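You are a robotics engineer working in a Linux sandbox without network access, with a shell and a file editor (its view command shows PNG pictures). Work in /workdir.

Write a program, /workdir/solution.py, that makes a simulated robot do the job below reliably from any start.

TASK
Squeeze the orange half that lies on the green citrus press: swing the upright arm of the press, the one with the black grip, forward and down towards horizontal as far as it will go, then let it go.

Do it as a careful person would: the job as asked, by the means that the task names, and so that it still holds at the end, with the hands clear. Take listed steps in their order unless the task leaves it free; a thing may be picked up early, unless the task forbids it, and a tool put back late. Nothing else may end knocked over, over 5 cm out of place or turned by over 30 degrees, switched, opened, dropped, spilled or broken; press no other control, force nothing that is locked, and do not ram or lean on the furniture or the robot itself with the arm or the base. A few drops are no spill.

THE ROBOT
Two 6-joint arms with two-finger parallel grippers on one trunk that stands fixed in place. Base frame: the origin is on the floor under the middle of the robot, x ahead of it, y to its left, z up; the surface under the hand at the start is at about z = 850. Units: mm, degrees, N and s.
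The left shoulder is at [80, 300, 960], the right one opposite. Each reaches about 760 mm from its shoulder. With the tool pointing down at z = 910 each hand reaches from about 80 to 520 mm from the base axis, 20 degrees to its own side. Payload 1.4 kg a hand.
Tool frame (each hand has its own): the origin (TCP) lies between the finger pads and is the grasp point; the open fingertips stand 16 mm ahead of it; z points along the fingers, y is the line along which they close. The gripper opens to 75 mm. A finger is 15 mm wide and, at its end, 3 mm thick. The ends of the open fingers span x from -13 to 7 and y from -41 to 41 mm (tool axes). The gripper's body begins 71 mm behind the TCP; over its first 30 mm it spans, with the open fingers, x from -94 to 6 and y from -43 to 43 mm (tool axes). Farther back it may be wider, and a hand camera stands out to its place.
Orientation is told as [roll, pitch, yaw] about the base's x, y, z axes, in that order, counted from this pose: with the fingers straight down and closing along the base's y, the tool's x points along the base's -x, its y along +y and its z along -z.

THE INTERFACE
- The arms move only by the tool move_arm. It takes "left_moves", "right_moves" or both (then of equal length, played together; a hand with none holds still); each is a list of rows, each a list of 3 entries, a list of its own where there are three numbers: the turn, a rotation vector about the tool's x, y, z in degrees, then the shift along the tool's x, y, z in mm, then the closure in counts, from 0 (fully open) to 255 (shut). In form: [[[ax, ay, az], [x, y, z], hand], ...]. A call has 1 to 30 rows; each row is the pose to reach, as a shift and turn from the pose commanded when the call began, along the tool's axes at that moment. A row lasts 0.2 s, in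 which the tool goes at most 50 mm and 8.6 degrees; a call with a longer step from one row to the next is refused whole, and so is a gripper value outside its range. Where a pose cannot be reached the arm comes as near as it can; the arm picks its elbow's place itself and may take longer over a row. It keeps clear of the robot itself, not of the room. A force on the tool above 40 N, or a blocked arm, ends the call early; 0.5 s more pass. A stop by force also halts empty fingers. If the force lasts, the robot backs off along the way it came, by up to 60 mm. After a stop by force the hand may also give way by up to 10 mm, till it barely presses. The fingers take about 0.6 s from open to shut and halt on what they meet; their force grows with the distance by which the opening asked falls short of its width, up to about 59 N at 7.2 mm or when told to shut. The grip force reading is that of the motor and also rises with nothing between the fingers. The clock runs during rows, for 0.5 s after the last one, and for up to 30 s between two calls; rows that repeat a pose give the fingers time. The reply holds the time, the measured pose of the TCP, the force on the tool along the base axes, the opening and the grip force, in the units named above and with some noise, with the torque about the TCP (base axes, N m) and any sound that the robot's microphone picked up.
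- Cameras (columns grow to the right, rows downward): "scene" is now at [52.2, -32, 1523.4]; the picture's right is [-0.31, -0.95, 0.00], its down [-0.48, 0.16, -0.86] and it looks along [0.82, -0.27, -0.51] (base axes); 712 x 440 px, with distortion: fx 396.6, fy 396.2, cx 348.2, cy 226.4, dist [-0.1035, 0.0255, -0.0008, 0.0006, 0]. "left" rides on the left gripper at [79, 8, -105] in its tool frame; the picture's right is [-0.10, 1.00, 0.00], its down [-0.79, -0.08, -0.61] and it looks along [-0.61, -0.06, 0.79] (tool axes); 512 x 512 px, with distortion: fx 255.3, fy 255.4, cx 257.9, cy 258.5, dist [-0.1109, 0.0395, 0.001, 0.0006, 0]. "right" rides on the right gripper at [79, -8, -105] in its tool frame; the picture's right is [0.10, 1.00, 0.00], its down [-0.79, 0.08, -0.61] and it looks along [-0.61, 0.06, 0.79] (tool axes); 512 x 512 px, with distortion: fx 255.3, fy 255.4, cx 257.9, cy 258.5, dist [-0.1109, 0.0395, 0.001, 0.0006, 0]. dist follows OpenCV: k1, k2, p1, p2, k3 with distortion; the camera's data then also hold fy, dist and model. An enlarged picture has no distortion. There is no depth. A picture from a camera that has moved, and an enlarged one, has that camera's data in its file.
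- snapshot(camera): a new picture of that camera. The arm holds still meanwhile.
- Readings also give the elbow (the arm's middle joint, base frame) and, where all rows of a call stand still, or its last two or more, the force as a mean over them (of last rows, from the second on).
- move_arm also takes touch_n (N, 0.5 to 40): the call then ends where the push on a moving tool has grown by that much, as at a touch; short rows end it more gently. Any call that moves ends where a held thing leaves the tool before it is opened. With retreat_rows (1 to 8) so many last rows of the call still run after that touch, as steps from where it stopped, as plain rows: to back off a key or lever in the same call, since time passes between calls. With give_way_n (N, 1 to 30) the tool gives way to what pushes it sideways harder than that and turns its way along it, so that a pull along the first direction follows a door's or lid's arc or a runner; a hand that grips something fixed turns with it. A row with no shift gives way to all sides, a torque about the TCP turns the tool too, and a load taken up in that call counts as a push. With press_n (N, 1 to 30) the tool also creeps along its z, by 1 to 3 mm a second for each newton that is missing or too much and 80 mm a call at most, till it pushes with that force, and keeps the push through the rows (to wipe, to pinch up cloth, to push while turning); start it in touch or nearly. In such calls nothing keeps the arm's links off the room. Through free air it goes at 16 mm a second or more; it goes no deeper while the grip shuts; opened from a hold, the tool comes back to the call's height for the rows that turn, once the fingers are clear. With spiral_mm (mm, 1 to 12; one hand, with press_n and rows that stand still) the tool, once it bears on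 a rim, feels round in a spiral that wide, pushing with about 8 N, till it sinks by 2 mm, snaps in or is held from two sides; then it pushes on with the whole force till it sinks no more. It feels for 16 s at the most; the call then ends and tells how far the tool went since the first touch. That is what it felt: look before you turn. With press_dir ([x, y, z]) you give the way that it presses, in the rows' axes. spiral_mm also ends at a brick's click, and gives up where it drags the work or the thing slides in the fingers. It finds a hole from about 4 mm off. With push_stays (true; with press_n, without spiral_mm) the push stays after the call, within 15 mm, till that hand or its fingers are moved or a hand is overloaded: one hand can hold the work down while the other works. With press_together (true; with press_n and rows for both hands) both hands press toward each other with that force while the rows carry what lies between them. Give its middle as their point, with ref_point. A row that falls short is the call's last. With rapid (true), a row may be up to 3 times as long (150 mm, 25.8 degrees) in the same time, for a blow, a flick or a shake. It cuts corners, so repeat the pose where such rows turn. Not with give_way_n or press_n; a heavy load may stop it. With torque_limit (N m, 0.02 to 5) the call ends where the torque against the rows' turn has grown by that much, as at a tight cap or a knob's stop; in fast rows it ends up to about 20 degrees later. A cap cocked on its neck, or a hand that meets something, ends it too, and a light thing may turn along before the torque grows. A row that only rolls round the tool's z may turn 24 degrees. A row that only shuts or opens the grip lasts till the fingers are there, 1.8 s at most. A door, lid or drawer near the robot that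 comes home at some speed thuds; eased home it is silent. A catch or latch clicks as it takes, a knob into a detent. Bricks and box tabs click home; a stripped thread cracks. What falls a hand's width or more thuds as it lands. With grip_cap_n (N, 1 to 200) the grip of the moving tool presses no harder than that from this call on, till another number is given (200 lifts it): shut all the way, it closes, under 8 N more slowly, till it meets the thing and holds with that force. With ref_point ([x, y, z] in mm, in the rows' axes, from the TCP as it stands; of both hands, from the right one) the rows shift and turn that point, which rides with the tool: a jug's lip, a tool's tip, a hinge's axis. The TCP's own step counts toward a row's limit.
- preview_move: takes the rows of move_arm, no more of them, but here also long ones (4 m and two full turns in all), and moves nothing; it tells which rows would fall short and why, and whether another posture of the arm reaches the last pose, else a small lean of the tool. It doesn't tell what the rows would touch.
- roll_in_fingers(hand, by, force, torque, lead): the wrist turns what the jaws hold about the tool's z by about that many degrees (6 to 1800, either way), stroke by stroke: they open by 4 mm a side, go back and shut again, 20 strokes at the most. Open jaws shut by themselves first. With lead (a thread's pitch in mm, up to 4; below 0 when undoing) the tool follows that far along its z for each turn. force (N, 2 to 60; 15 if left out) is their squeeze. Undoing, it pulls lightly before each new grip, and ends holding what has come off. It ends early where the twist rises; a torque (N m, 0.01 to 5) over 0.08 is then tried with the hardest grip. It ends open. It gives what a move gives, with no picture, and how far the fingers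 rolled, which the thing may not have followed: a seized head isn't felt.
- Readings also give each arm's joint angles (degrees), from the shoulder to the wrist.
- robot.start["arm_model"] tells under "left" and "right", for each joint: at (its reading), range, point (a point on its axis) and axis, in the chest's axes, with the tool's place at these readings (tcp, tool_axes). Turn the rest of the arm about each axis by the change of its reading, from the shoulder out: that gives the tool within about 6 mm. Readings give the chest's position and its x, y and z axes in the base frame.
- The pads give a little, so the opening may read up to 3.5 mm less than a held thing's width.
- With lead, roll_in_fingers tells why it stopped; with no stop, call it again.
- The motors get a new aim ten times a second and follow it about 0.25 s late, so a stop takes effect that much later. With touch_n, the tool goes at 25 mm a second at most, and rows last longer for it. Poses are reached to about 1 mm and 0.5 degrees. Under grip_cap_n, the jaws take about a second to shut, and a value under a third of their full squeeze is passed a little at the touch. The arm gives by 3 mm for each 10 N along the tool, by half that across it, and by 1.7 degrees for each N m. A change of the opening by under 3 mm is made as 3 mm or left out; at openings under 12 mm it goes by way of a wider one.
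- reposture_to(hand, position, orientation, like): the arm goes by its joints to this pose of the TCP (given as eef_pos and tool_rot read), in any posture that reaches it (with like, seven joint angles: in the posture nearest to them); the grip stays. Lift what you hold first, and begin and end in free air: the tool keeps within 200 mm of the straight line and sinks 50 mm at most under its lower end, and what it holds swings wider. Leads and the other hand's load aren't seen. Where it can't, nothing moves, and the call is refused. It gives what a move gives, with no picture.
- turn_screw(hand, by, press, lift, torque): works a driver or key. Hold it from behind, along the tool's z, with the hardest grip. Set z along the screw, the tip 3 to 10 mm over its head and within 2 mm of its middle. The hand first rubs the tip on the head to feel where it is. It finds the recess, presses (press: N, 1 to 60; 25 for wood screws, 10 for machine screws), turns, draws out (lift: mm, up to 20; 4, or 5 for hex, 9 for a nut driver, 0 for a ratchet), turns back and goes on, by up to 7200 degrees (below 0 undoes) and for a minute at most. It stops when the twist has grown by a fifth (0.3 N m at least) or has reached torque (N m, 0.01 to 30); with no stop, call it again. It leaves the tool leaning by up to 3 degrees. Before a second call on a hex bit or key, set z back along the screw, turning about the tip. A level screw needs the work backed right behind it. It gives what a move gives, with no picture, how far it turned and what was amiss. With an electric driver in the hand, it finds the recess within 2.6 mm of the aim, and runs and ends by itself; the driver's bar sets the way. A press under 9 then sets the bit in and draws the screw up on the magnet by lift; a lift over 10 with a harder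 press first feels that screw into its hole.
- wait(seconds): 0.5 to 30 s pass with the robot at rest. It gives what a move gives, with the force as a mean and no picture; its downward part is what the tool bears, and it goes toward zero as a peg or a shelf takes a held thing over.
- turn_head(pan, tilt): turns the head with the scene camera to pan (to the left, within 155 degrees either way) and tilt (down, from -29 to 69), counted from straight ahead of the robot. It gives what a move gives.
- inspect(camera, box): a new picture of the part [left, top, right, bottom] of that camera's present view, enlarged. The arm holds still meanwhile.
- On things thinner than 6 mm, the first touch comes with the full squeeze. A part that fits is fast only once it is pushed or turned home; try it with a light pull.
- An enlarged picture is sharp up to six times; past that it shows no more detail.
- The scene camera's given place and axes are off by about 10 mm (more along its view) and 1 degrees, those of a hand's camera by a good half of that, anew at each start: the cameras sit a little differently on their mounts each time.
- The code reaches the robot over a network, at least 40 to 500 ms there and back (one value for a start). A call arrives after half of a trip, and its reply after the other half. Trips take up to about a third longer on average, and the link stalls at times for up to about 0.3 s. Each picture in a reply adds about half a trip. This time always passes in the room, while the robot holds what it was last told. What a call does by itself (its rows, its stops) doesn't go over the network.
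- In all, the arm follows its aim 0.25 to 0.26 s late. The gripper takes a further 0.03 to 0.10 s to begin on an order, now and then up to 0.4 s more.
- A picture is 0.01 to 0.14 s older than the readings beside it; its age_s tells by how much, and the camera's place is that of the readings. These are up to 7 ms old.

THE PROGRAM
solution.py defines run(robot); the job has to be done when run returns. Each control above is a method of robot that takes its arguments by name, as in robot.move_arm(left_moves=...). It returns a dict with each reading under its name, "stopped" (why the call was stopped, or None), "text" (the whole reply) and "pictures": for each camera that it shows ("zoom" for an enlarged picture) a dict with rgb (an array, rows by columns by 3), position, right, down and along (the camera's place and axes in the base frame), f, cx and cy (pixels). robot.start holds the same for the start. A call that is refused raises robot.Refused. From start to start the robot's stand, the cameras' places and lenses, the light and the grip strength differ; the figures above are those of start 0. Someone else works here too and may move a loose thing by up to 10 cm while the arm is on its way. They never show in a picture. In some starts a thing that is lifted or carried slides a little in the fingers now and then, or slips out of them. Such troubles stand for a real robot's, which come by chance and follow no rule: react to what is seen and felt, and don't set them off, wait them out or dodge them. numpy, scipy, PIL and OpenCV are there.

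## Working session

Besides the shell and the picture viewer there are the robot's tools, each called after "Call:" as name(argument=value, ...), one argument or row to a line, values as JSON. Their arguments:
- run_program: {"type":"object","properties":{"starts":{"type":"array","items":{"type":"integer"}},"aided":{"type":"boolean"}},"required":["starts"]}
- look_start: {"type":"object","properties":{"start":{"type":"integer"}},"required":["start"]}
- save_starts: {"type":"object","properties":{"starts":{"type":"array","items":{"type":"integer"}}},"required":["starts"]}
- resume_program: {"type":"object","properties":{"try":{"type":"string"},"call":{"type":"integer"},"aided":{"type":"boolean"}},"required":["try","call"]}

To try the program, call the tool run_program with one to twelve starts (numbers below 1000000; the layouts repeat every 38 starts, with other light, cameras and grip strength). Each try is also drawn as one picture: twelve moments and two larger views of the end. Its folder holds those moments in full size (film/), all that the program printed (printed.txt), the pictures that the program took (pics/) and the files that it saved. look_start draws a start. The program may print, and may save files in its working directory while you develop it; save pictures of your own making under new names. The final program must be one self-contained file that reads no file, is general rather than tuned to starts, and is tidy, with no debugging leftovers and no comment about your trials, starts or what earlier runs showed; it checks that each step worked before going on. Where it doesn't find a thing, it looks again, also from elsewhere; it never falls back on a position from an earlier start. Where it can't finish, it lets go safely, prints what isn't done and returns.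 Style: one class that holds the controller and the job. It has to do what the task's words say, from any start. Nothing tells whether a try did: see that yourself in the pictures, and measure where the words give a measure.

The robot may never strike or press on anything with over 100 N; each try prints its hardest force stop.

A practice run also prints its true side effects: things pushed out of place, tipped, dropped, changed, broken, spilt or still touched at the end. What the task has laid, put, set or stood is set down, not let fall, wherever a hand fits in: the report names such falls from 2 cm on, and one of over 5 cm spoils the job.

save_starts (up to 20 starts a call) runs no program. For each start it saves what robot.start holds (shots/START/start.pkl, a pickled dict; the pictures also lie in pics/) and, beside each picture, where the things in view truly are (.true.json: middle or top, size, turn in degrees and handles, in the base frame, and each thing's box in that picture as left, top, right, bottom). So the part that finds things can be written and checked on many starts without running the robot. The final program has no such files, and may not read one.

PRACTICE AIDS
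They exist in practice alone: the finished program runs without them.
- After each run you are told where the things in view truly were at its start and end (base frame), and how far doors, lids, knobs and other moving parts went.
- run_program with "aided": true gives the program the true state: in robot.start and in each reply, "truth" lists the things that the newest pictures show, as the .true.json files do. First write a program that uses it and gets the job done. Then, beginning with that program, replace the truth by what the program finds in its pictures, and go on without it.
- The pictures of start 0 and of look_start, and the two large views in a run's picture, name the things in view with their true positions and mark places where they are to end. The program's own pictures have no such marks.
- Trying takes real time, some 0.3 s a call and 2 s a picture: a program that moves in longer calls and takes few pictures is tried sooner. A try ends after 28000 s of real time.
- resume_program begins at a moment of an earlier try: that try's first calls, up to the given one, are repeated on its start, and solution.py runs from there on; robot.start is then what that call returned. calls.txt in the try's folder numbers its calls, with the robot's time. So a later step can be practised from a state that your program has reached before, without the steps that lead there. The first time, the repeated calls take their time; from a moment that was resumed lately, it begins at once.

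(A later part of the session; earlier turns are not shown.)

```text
truly, at the end (base frame, mm): citrus press lever middle [616.0, -65.0, 1215.0], turned to -0.0 degrees (shut 0.0, open 71.0); soda carafe middle [570.0, 440.0, 960.0], turned -180.0 degrees; filter carafe middle [608.0, 220.0, 915.0], turned 180.0 degrees; water filter funnel middle [630.0, 220.0, 1015.0], turned 180.0 degrees; orange half middle [563.0, -65.0, 1018.0], turned -180.0 degrees; spinner lid middle [627.0, -370.0, 989.0], turned to -0.0 degrees (shut 0.0, open 100.0); salad spinner crank middle [630.0, -407.0, 1016.0], turned to 0.0 degrees (shut 0.0, open 360.0); soda maker head middle [577.0, 440.0, 1135.0], slid to 0.4 (shut 0.0, open 50.0); toy lobster buoy middle [828.0, -198.0, 1092.0], turned -83.0 degrees; soda maker middle [620.0, 440.0, 1030.0], turned -90.0 degrees; toy lobster buoy middle [826.0, -70.0, 1092.0], turned -104.0 degrees; pine cone middle [827.0, -338.0, 1062.0], turned -90.0 degrees; juice glass middle [563.0, -65.0, 908.0], turned 180.0 degrees; citrus press middle [593.0, -65.0, 957.0], turned -90.0 degrees; salad spinner middle [641.0, -370.0, 917.0], turned -90.0 degrees; spinner basket middle [630.0, -370.0, 900.0], turned to 0.0 degrees (shut 0.0, open 360.0)
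truly, parts that move: citrus press lever turns from 0 (shut) to 71 (open) degrees: -0 at the start, -0 to 69.7 on the way, -0 at the end; spinner basket turns from 0 (shut) to 360 (open) degrees: 0 at the start, 0 to 0 on the way, 0 at the end; top sideboard drawer slides from 0 (shut) to 368 (open) mm: 0 at the start, 0 to 0 on the way, 0 at the end; spinner lid turns from 0 (shut) to 100 (open) degrees: -0 at the start, -0 to -0 on the way, -0 at the end; salad spinner crank turns from 0 (shut) to 360 (open) degrees: 0 at the start, 0 to 0 on the way, 0 at the end; soda maker head slides from 0 (shut) to 50 (open) mm: 0.4 at the start, 0.4 to 0.4 on the way, 0.4 at the end; left sideboard door turns from 0 (shut) to 108 (open) degrees: 0 at the start, 0 to 0 on the way, 0 at the end
Done: the lever was swung down to its stop and let go; juice is in the glass.

start 333333: the program ran to its end; ended at 77 s after 39 calls; force stops 0; side effects: none; picture: runs/013_start333333/film.png
truly, at the start (base frame, mm): citrus press lever middle [616.0, -65.0, 1215.0], turned to -0.0 degrees (shut 0.0, open 71.0); orange half middle [450.0, -270.0, 868.0], turned 180.0 degrees; orange half middle [430.0, -380.0, 868.0], turned 180.0 degrees; lettuce leaf middle [450.0, -500.0, 867.0], turned 180.0 degrees; soda carafe middle [570.0, 440.0, 960.0], turned -180.0 degrees; filter carafe middle [608.0, 220.0, 915.0], turned 180.0 degrees; spinner basket middle [630.0, -370.0, 900.0], turned to 0.0 degrees (shut 0.0, open 360.0); salad spinner middle [641.0, -370.0, 917.0], turned -90.0 degrees; top sideboard drawer middle [536.0, -300.0, 667.0], slid to 0.0 (shut 0.0, open 368.0); spinner lid middle [627.0, -370.0, 989.0], turned to -0.0 degrees (shut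 0.0, open 100.0); water filter funnel middle [630.0, 220.0, 1015.0], turned 180.0 degrees; salad spinner crank middle [630.0, -407.0, 1016.0], turned to 0.0 degrees (shut 0.0, open 360.0); juice glass middle [563.0, -65.0, 908.0], turned -180.0 degrees; orange half middle [563.0, -65.0, 1018.0], turned -180.0 degrees; citrus press middle [593.0, -65.0, 957.0], turned -90.0 degrees; soda maker head middle [577.0, 440.0, 1135.0], slid to 0.4 (shut 0.0, open 50.0)
truly, at the end (base frame, mm): citrus press lever middle [616.0, -65.0, 1215.0], turned to -0.0 degrees (shut 0.0, open 71.0); soda carafe middle [570.0, 440.0, 960.0], turned -180.0 degrees; filter carafe middle [608.0, 220.0, 915.0], turned 180.0 degrees; water filter funnel middle [630.0, 220.0, 1015.0], turned 180.0 degrees; orange half middle [563.0, -65.0, 1018.0], turned 180.0 degrees; spinner lid middle [627.0, -370.0, 989.0], turned to -0.0 degrees (shut 0.0, open 100.0); salad spinner crank middle [630.0, -407.0, 1016.0], turned to 0.0 degrees (shut 0.0, open 360.0); soda maker head middle [577.0, 440.0, 1135.0], slid to 0.4 (shut 0.0, open 50.0); soda maker middle [620.0, 440.0, 1030.0], turned -90.0 degrees; toy lobster buoy middle [828.0, -198.0, 1092.0], turned -83.0 degrees; toy lobster buoy middle [826.0, -70.0, 1092.0], turned -104.0 degrees; pine cone middle [827.0, -338.0, 1062.0], turned -90.0 degrees; juice glass middle [563.0, -65.0, 908.0], turned 180.0 degrees; citrus press middle [593.0, -65.0, 957.0], turned -90.0 degrees; salad spinner middle [641.0, -370.0, 917.0], turned -90.0 degrees; spinner basket middle [630.0, -370.0, 900.0], turned to 0.0 degrees (shut 0.0, open 360.0)
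truly, parts that move: citrus press lever turns from 0 (shut) to 71 (open) degrees: -0 at the start, -0 to 69.6 on the way, -0 at the end; spinner basket turns from 0 (shut) to 360 (open) degrees: 0 at the start, 0 to 0 on the way, 0 at the end; top sideboard drawer slides from 0 (shut) to 368 (open) mm: 0 at the start, 0 to 0 on the way, 0 at the end; spinner lid turns from 0 (shut) to 100 (open) degrees: -0 at the start, -0 to -0 on the way, -0 at the end; salad spinner crank turns from 0 (shut) to 360 (open) degrees: 0 at the start, 0 to 0 on the way, 0 at the end; soda maker head slides from 0 (shut) to 50 (open) mm: 0.4 at the start, 0.4 to 0.4 on the way, 0.4 at the end; left sideboard door turns from 0 (shut) to 108 (open) degrees: 0 at the start, 0 to 0 on the way, 0 at the end
Done: the lever was swung down to its stop and let go; juice is in the glass.

start 27849: the program ran to its end; ended at 78 s after 39 calls; force stops 0; side effects: none; picture: runs/013_start27849/film.png
truly, at the start (base frame, mm): citrus press lever middle [566.0, -15.0, 1215.0], turned to -0.0 degrees (shut 0.0, open 71.0); orange half middle [380.0, -330.0, 868.0], turned 180.0 degrees; orange half middle [400.0, -220.0, 868.0], turned 180.0 degrees; lettuce leaf middle [400.0, -450.0, 867.0], turned 180.0 degrees; lettuce leaf middle [400.0, -540.0, 867.0], turned -180.0 degrees; filter carafe middle [558.0, 270.0, 915.0], turned 180.0 degrees; spinner basket middle [580.0, -320.0, 900.0], turned to 0.0 degrees (shut 0.0, open 360.0); salad spinner middle [591.0, -320.0, 917.0], turned -90.0 degrees; top sideboard drawer middle [486.0, -250.0, 667.0], slid to 0.0 (shut 0.0, open 368.0); spinner lid middle [577.0, -320.0, 989.0], turned to -0.0 degrees (shut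 0.0, open 100.0); soda carafe middle [520.0, 490.0, 960.0], turned -180.0 degrees; water filter funnel middle [580.0, 270.0, 1015.0], turned 180.0 degrees; salad spinner crank middle [580.0, -357.0, 1016.0], turned to 0.0 degrees (shut 0.0, open 360.0); juice glass middle [513.0, -15.0, 908.0], turned -180.0 degrees; orange half middle [513.0, -15.0, 1018.0], turned -180.0 degrees; citrus press middle [543.0, -15.0, 957.0], turned -90.0 degrees
truly, at the end (base frame, mm): citrus press lever middle [566.0, -15.0, 1215.0], turned to -0.0 degrees (shut 0.0, open 71.0); filter carafe middle [558.0, 270.0, 915.0], turned 180.0 degrees; orange half middle [513.0, -15.0, 1018.0], turned 180.0 degrees; soda carafe middle [520.0, 490.0, 960.0], turned -180.0 degrees; water filter funnel middle [580.0, 270.0, 1015.0], turned 180.0 degrees; spinner lid middle [577.0, -320.0, 989.0], turned to -0.0 degrees (shut 0.0, open 100.0); salad spinner crank middle [580.0, -357.0, 1016.0], turned to 0.0 degrees (shut 0.0, open 360.0); toy lobster buoy middle [778.0, -148.0, 1092.0], turned -83.0 degrees; pine cone middle [777.0, -288.0, 1062.0], turned -90.0 degrees; juice glass middle [513.0, -15.0, 908.0], turned 180.0 degrees; toy lobster buoy middle [776.0, -20.0, 1092.0], turned -104.0 degrees; citrus press middle [543.0, -15.0, 957.0], turned -90.0 degrees; salad spinner middle [591.0, -320.0, 917.0], turned -90.0 degrees; spinner basket middle [580.0, -320.0, 900.0], turned to 0.0 degrees (shut 0.0, open 360.0); soda maker head middle [527.0, 490.0, 1135.0], slid to 0.4 (shut 0.0, open 50.0); orange half middle [400.0, -220.0, 868.0], turned 180.0 degrees
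truly, parts that move: citrus press lever turns from 0 (shut) to 71 (open) degrees: -0 at the start, -0 to 69.6 on the way, -0 at the end; spinner basket turns from 0 (shut) to 360 (open) degrees: 0 at the start, 0 to 0 on the way, 0 at the end; top sideboard drawer slides from 0 (shut) to 368 (open) mm: 0 at the start, 0 to 0 on the way, 0 at the end; spinner lid turns from 0 (shut) to 100 (open) degrees: -0 at the start, -0 to -0 on the way, -0 at the end; salad spinner crank turns from 0 (shut) to 360 (open) degrees: 0 at the start, 0 to 0 on the way, 0 at the end; soda maker head slides from 0 (shut) to 50 (open) mm: 0.4 at the start, 0.4 to 0.4 on the way, 0.4 at the end; left sideboard door turns from 0 (shut) to 108 (open) degrees: 0 at the start, 0 to 0 on the way, 0 at the end
Done: the lever was swung down to its stop and let go; juice is in the glass.

start 850412: the program ran to its end; ended at 75 s after 39 calls; force stops 0; side effects: none; picture: runs/013_start850412/film.png
truly, at the start (base frame, mm): citrus press lever middle [566.0, -15.0, 1215.0], turned to -0.0 degrees (shut 0.0, open 71.0); orange half middle [380.0, -330.0, 868.0], turned 180.0 degrees; orange half middle [400.0, -220.0, 868.0], turned 180.0 degrees; lettuce leaf middle [400.0, -450.0, 867.0], turned 180.0 degrees; lettuce leaf middle [400.0, -540.0, 867.0], turned -180.0 degrees; filter carafe middle [558.0, 270.0, 915.0], turned 180.0 degrees; spinner basket middle [580.0, -320.0, 900.0], turned to 0.0 degrees (shut 0.0, open 360.0); salad spinner middle [591.0, -320.0, 917.0], turned -90.0 degrees; top sideboard drawer middle [486.0, -250.0, 667.0], slid to 0.0 (shut 0.0, open 368.0); spinner lid middle [577.0, -320.0, 989.0], turned to -0.0 degrees (shut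 0.0, open 100.0); soda carafe middle [520.0, 490.0, 960.0], turned -180.0 degrees; water filter funnel middle [580.0, 270.0, 1015.0], turned 180.0 degrees; salad spinner crank middle [580.0, -357.0, 1016.0], turned to 0.0 degrees (shut 0.0, open 360.0); juice glass middle [513.0, -15.0, 908.0], turned -180.0 degrees; orange half middle [513.0, -15.0, 1018.0], turned -180.0 degrees; citrus press middle [543.0, -15.0, 957.0], turned -90.0 degrees
truly, at the end (base frame, mm): citrus press lever middle [566.0, -15.0, 1215.0], turned to -0.0 degrees (shut 0.0, open 71.0); filter carafe middle [558.0, 270.0, 915.0], turned 180.0 degrees; orange half middle [513.0, -15.0, 1018.0], turned 180.0 degrees; soda carafe middle [520.0, 490.0, 960.0], turned -180.0 degrees; water filter funnel middle [580.0, 270.0, 1015.0], turned 180.0 degrees; spinner lid middle [577.0, -320.0, 989.0], turned to -0.0 degrees (shut 0.0, open 100.0); salad spinner crank middle [580.0, -357.0, 1016.0], turned to 0.0 degrees (shut 0.0, open 360.0); toy lobster buoy middle [778.0, -148.0, 1092.0], turned -83.0 degrees; toy lobster buoy middle [776.0, -20.0, 1092.0], turned -104.0 degrees; pine cone middle [777.0, -288.0, 1062.0], turned -90.0 degrees; juice glass middle [513.0, -15.0, 908.0], turned 180.0 degrees; citrus press middle [543.0, -15.0, 957.0], turned -90.0 degrees; soda maker head middle [527.0, 490.0, 1135.0], slid to 0.4 (shut 0.0, open 50.0); salad spinner middle [591.0, -320.0, 917.0], turned -90.0 degrees; spinner basket middle [580.0, -320.0, 900.0], turned to 0.0 degrees (shut 0.0, open 360.0); soda maker middle [570.0, 490.0, 1030.0], turned -90.0 degrees
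truly, parts that move: citrus press lever turns from 0 (shut) to 71 (open) degrees: -0 at the start, -0 to 69.7 on the way, -0 at the end; spinner basket turns from 0 (shut) to 360 (open) degrees: 0 at the start, 0 to 0 on the way, 0 at the end; top sideboard drawer slides from 0 (shut) to 368 (open) mm: 0 at the start, 0 to 0 on the way, 0 at the end; spinner lid turns from 0 (shut) to 100 (open) degrees: -0 at the start, -0 to -0 on the way, -0 at the end; salad spinner crank turns from 0 (shut) to 360 (open) degrees: 0 at the start, 0 to 0 on the way, 0 at the end; soda maker head slides from 0 (shut) to 50 (open) mm: 0.4 at the start, 0.4 to 0.4 on the way, 0.4 at the end; left sideboard door turns from 0 (shut) to 108 (open) degrees: 0 at the start, 0 to 0 on the way, 0 at the end
Done: the lever was swung down to its stop and let go; juice is in the glass.

start 1290: the program ran to its end; ended at 93 s after 40 calls; force stops 0; side effects: none; picture: runs/013_start1290/film.png
truly, at the start (base frame, mm): citrus press lever middle [616.0, -65.0, 1215.0], turned to -0.0 degrees (shut 0.0, open 71.0); orange half middle [450.0, -270.0, 868.0], turned 180.0 degrees; orange half middle [430.0, -380.0, 868.0], turned 180.0 degrees; lettuce leaf middle [450.0, -500.0, 867.0], turned 180.0 degrees; soda carafe middle [570.0, 440.0, 960.0], turned -180.0 degrees; filter carafe middle [608.0, 220.0, 915.0], turned 180.0 degrees; spinner basket middle [630.0, -370.0, 900.0], turned to 0.0 degrees (shut 0.0, open 360.0); salad spinner middle [641.0, -370.0, 917.0], turned -90.0 degrees; top sideboard drawer middle [536.0, -300.0, 667.0], slid to 0.0 (shut 0.0, open 368.0); spinner lid middle [627.0, -370.0, 989.0], turned to -0.0 degrees (shut 0.0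, open 100.0); water filter funnel middle [630.0, 220.0, 1015.0], turned 180.0 degrees; salad spinner crank middle [630.0, -407.0, 1016.0], turned to 0.0 degrees (shut 0.0, open 360.0); juice glass middle [563.0, -65.0, 908.0], turned -180.0 degrees; orange half middle [563.0, -65.0, 1018.0], turned -180.0 degrees; citrus press middle [593.0, -65.0, 957.0], turned -90.0 degrees; soda maker head middle [577.0, 440.0, 1135.0], slid to 0.4 (shut 0.0, open 50.0)
truly, at the end (base frame, mm): citrus press lever middle [616.0, -65.0, 1215.0], turned to -0.0 degrees (shut 0.0, open 71.0); soda carafe middle [570.0, 440.0, 960.0], turned -180.0 degrees; filter carafe middle [608.0, 220.0, 915.0], turned 180.0 degrees; orange half middle [563.0, -65.0, 1018.0], turned 180.0 degrees; water filter funnel middle [630.0, 220.0, 1015.0], turned 180.0 degrees; soda maker head middle [577.0, 440.0, 1135.0], slid to 0.4 (shut 0.0, open 50.0); soda maker middle [620.0, 440.0, 1030.0], turned -90.0 degrees; spinner lid middle [627.0, -370.0, 989.0], turned to -0.0 degrees (shut 0.0, open 100.0); toy lobster buoy middle [828.0, -198.0, 1092.0], turned -83.0 degrees; salad spinner crank middle [630.0, -407.0, 1016.0], turned to 0.0 degrees (shut 0.0, open 360.0); toy lobster buoy middle [826.0, -70.0, 1092.0], turned -104.0 degrees; juice glass middle [563.0, -65.0, 908.0], turned 180.0 degrees; citrus press middle [593.0, -65.0, 957.0], turned -90.0 degrees; salad spinner middle [641.0, -370.0, 917.0], turned -90.0 degrees; orange half middle [450.0, -270.0, 868.0], turned 180.0 degrees; spinner basket middle [630.0, -370.0, 900.0], turned to 0.0 degrees (shut 0.0, open 360.0)
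truly, parts that move: citrus press lever turns from 0 (shut) to 71 (open) degrees: -0 at the start, -0 to 69.5 on the way, -0 at the end; spinner basket turns from 0 (shut) to 360 (open) degrees: 0 at the start, 0 to 0 on the way, 0 at the end; top sideboard drawer slides from 0 (shut) to 368 (open) mm: 0 at the start, 0 to 0 on the way, 0 at the end; spinner lid turns from 0 (shut) to 100 (open) degrees: -0 at the start, -0 to -0 on the way, -0 at the end; salad spinner crank turns from 0 (shut) to 360 (open) degrees: 0 at the start, 0 to 0 on the way, 0 at the end; soda maker head slides from 0 (shut) to 50 (open) mm: 0.4 at the start, 0.4 to 0.4 on the way, 0.4 at the end; left sideboard door turns from 0 (shut) to 108 (open) degrees: 0 at the start, 0 to 0 on the way, 0 at the end
Done: the lever was swung down to its stop and let go; juice is in the glass.

start 56071: the program ran to its end; ended at 80 s after 40 calls; force stops 0; side effects: none; picture: runs/013_start56071/film.png
truly, at the start (base frame, mm): citrus press lever middle [616.0, 35.0, 1215.0], turned to -0.0 degrees (shut 0.0, open 71.0); orange half middle [430.0, -280.0, 868.0], turned 180.0 degrees; lettuce leaf middle [450.0, -400.0, 867.0], turned 180.0 degrees; orange half middle [450.0, -170.0, 868.0], turned 180.0 degrees; filter carafe middle [608.0, 320.0, 915.0], turned 180.0 degrees; lettuce leaf middle [450.0, -490.0, 867.0], turned -180.0 degrees; water filter funnel middle [630.0, 320.0, 1015.0], turned 180.0 degrees; soda carafe middle [570.0, 540.0, 960.0], turned -180.0 degrees; juice glass middle [563.0, 35.0, 908.0], turned -180.0 degrees; spinner basket middle [630.0, -270.0, 900.0], turned to 0.0 degrees (shut 0.0, open 360.0); top sideboard drawer middle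 [536.0, -200.0, 667.0], slid to 0.0 (shut 0.0, open 368.0); orange half middle [563.0, 35.0, 1018.0], turned -180.0 degrees; salad spinner middle [641.0, -270.0, 917.0], turned -90.0 degrees; spinner lid middle [627.0, -270.0, 989.0], turned to -0.0 degrees (shut 0.0, open 100.0); citrus press middle [593.0, 35.0, 957.0], turned -90.0 degrees; salad spinner crank middle [630.0, -307.0, 1016.0], turned to 0.0 degrees (shut 0.0, open 360.0)
truly, at the end (base frame, mm): citrus press lever middle [616.0, 35.0, 1215.0], turned to -0.0 degrees (shut 0.0, open 71.0); orange half middle [430.0, -280.0, 868.0], turned 180.0 degrees; lettuce leaf middle [450.0, -400.0, 867.0], turned 180.0 degrees; orange half middle [450.0, -170.0, 868.0], turned 180.0 degrees; lettuce leaf middle [450.0, -490.0, 867.0], turned -180.0 degrees; orange half middle [563.0, 35.0, 1018.0], turned -180.0 degrees; water filter funnel middle [630.0, 320.0, 1015.0], turned 180.0 degrees; spinner basket middle [630.0, -270.0, 900.0], turned to 0.0 degrees (shut 0.0, open 360.0); top sideboard drawer middle [536.0, -200.0, 667.0], slid to 0.0 (shut 0.0, open 368.0); salad spinner middle [641.0, -270.0, 917.0], turned -90.0 degrees; spinner lid middle [627.0, -270.0, 989.0], turned to -0.0 degrees (shut 0.0, open 100.0); salad spinner crank middle [630.0, -307.0, 1016.0], turned to 0.0 degrees (shut 0.0, open 360.0); toy lobster buoy middle [826.0, 30.0, 1092.0], turned -104.0 degrees; juice glass middle [563.0, 35.0, 908.0], turned -180.0 degrees; citrus press middle [593.0, 35.0, 957.0], turned -90.0 degrees; filter carafe middle [608.0, 320.0, 915.0], turned 180.0 degrees
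truly, parts that move: citrus press lever turns from 0 (shut) to 71 (open) degrees: -0 at the start, -0 to 69.6 on the way, -0 at the end; spinner basket turns from 0 (shut) to 360 (open) degrees: 0 at the start, 0 to 0 on the way, 0 at the end; top sideboard drawer slides from 0 (shut) to 368 (open) mm: 0 at the start, 0 to 0 on the way, 0 at the end; spinner lid turns from 0 (shut) to 100 (open) degrees: -0 at the start, -0 to -0 on the way, -0 at the end; salad spinner crank turns from 0 (shut) to 360 (open) degrees: 0 at the start, 0 to 0 on the way, 0 at the end; soda maker head slides from 0 (shut) to 50 (open) mm: 0.4 at the start, 0.4 to 0.4 on the way, 0.4 at the end; slow cooker heat dial turns from 210 (shut) to 0 (open) degrees: 210 at the start, 210 to 210 on the way, 210 at the end
Done: the lever was swung down to its stop and let go; juice is in the glass.
```

```bash
cd /workdir; md5sum solution.py final.py; python3 - <<'E'
import glob
from PIL import Image, ImageDraw
ds=sorted(glob.glob('runs/013_start*'))
M=Image.new('RGB',(440*4,400*3))
for k,d in enumerate(ds):
    im=Image.open(sorted(glob.glob(d+'/pics/*scene.png'))[-1]).convert('RGB')
    w,h=im.size
    im=im.crop((w//2-220,h//2-210,w//2+220,h//2+190))
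    ImageDraw.Draw(im).text((3,3),d[9:],fill=(255,0,255),font_size=18)
    M.paste(im,(440*(k%4),400*(k//4)))
M.save('ends.png')
E
```

```text
7072c3b1058e3136fc9fd7987bc2d215  solution.py
7072c3b1058e3136fc9fd7987bc2d215  final.py
```

View /workdir/ends.png

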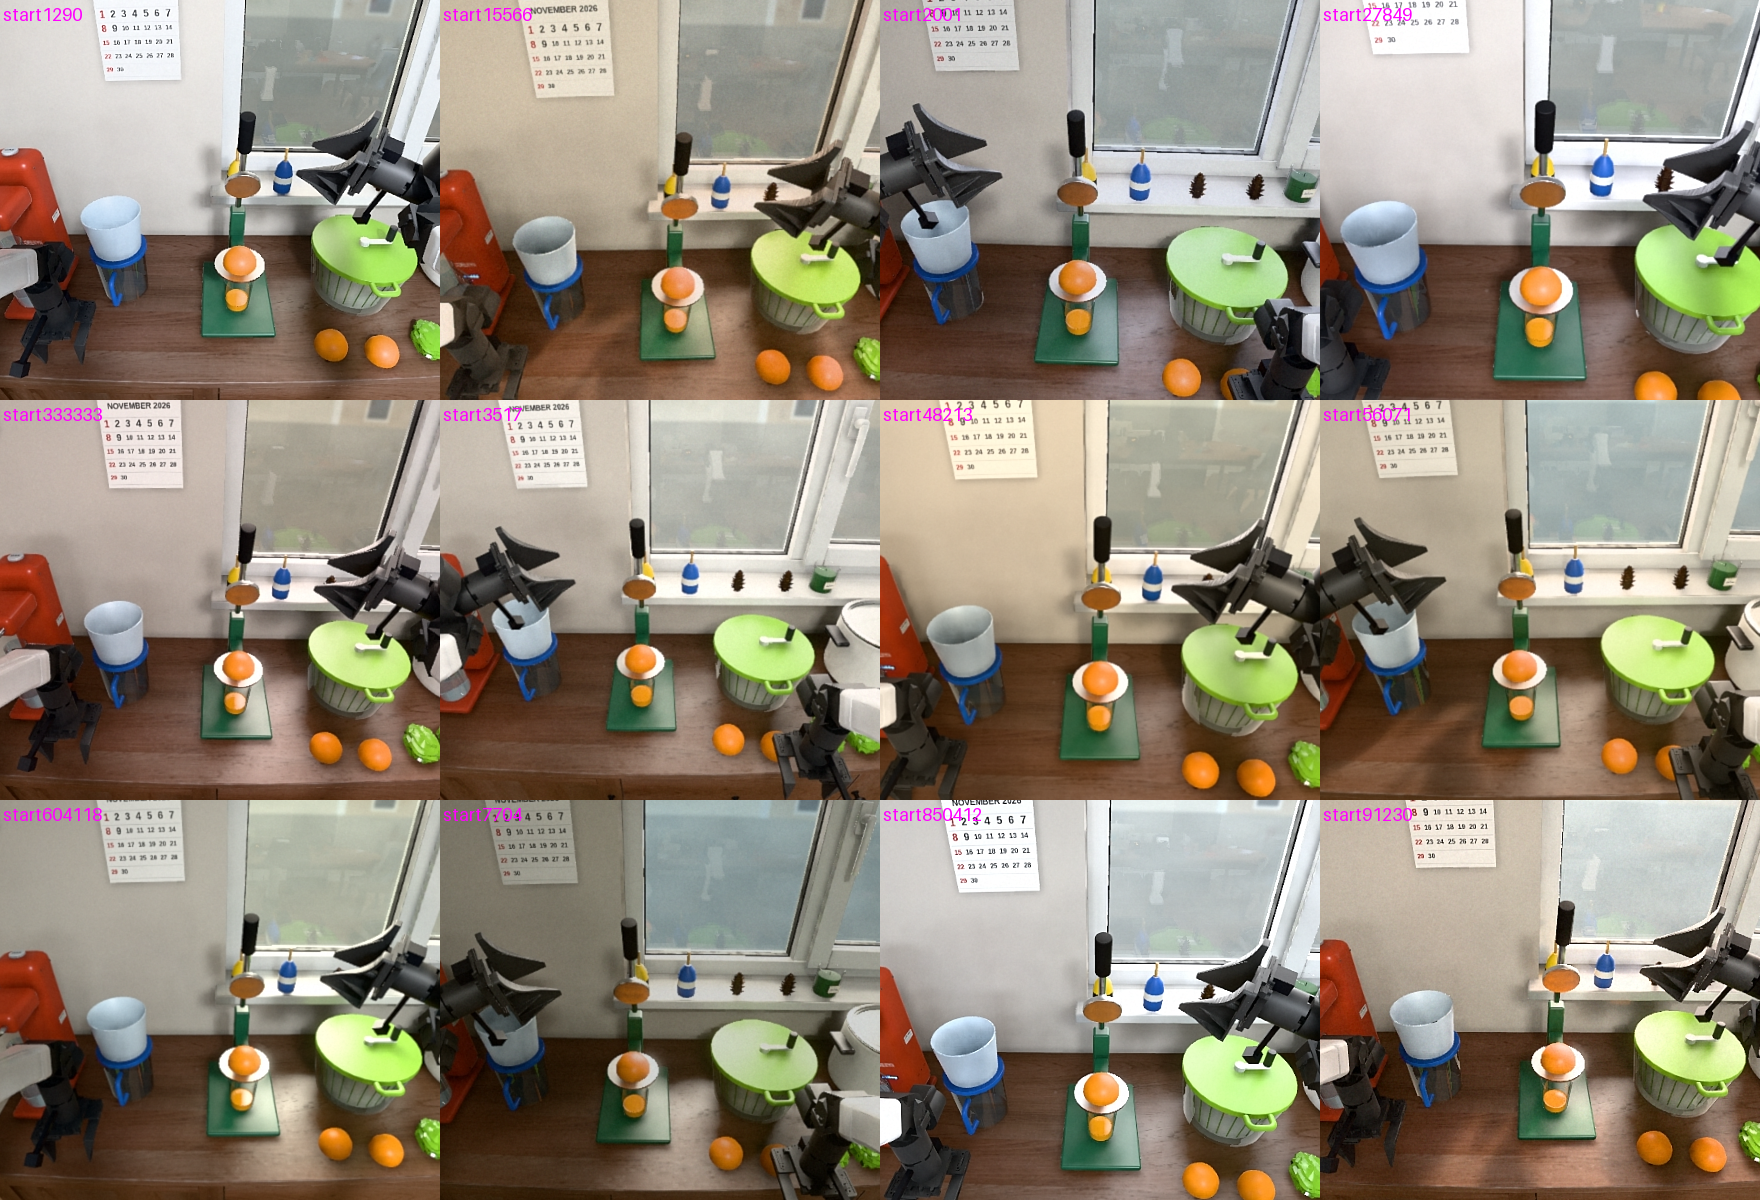

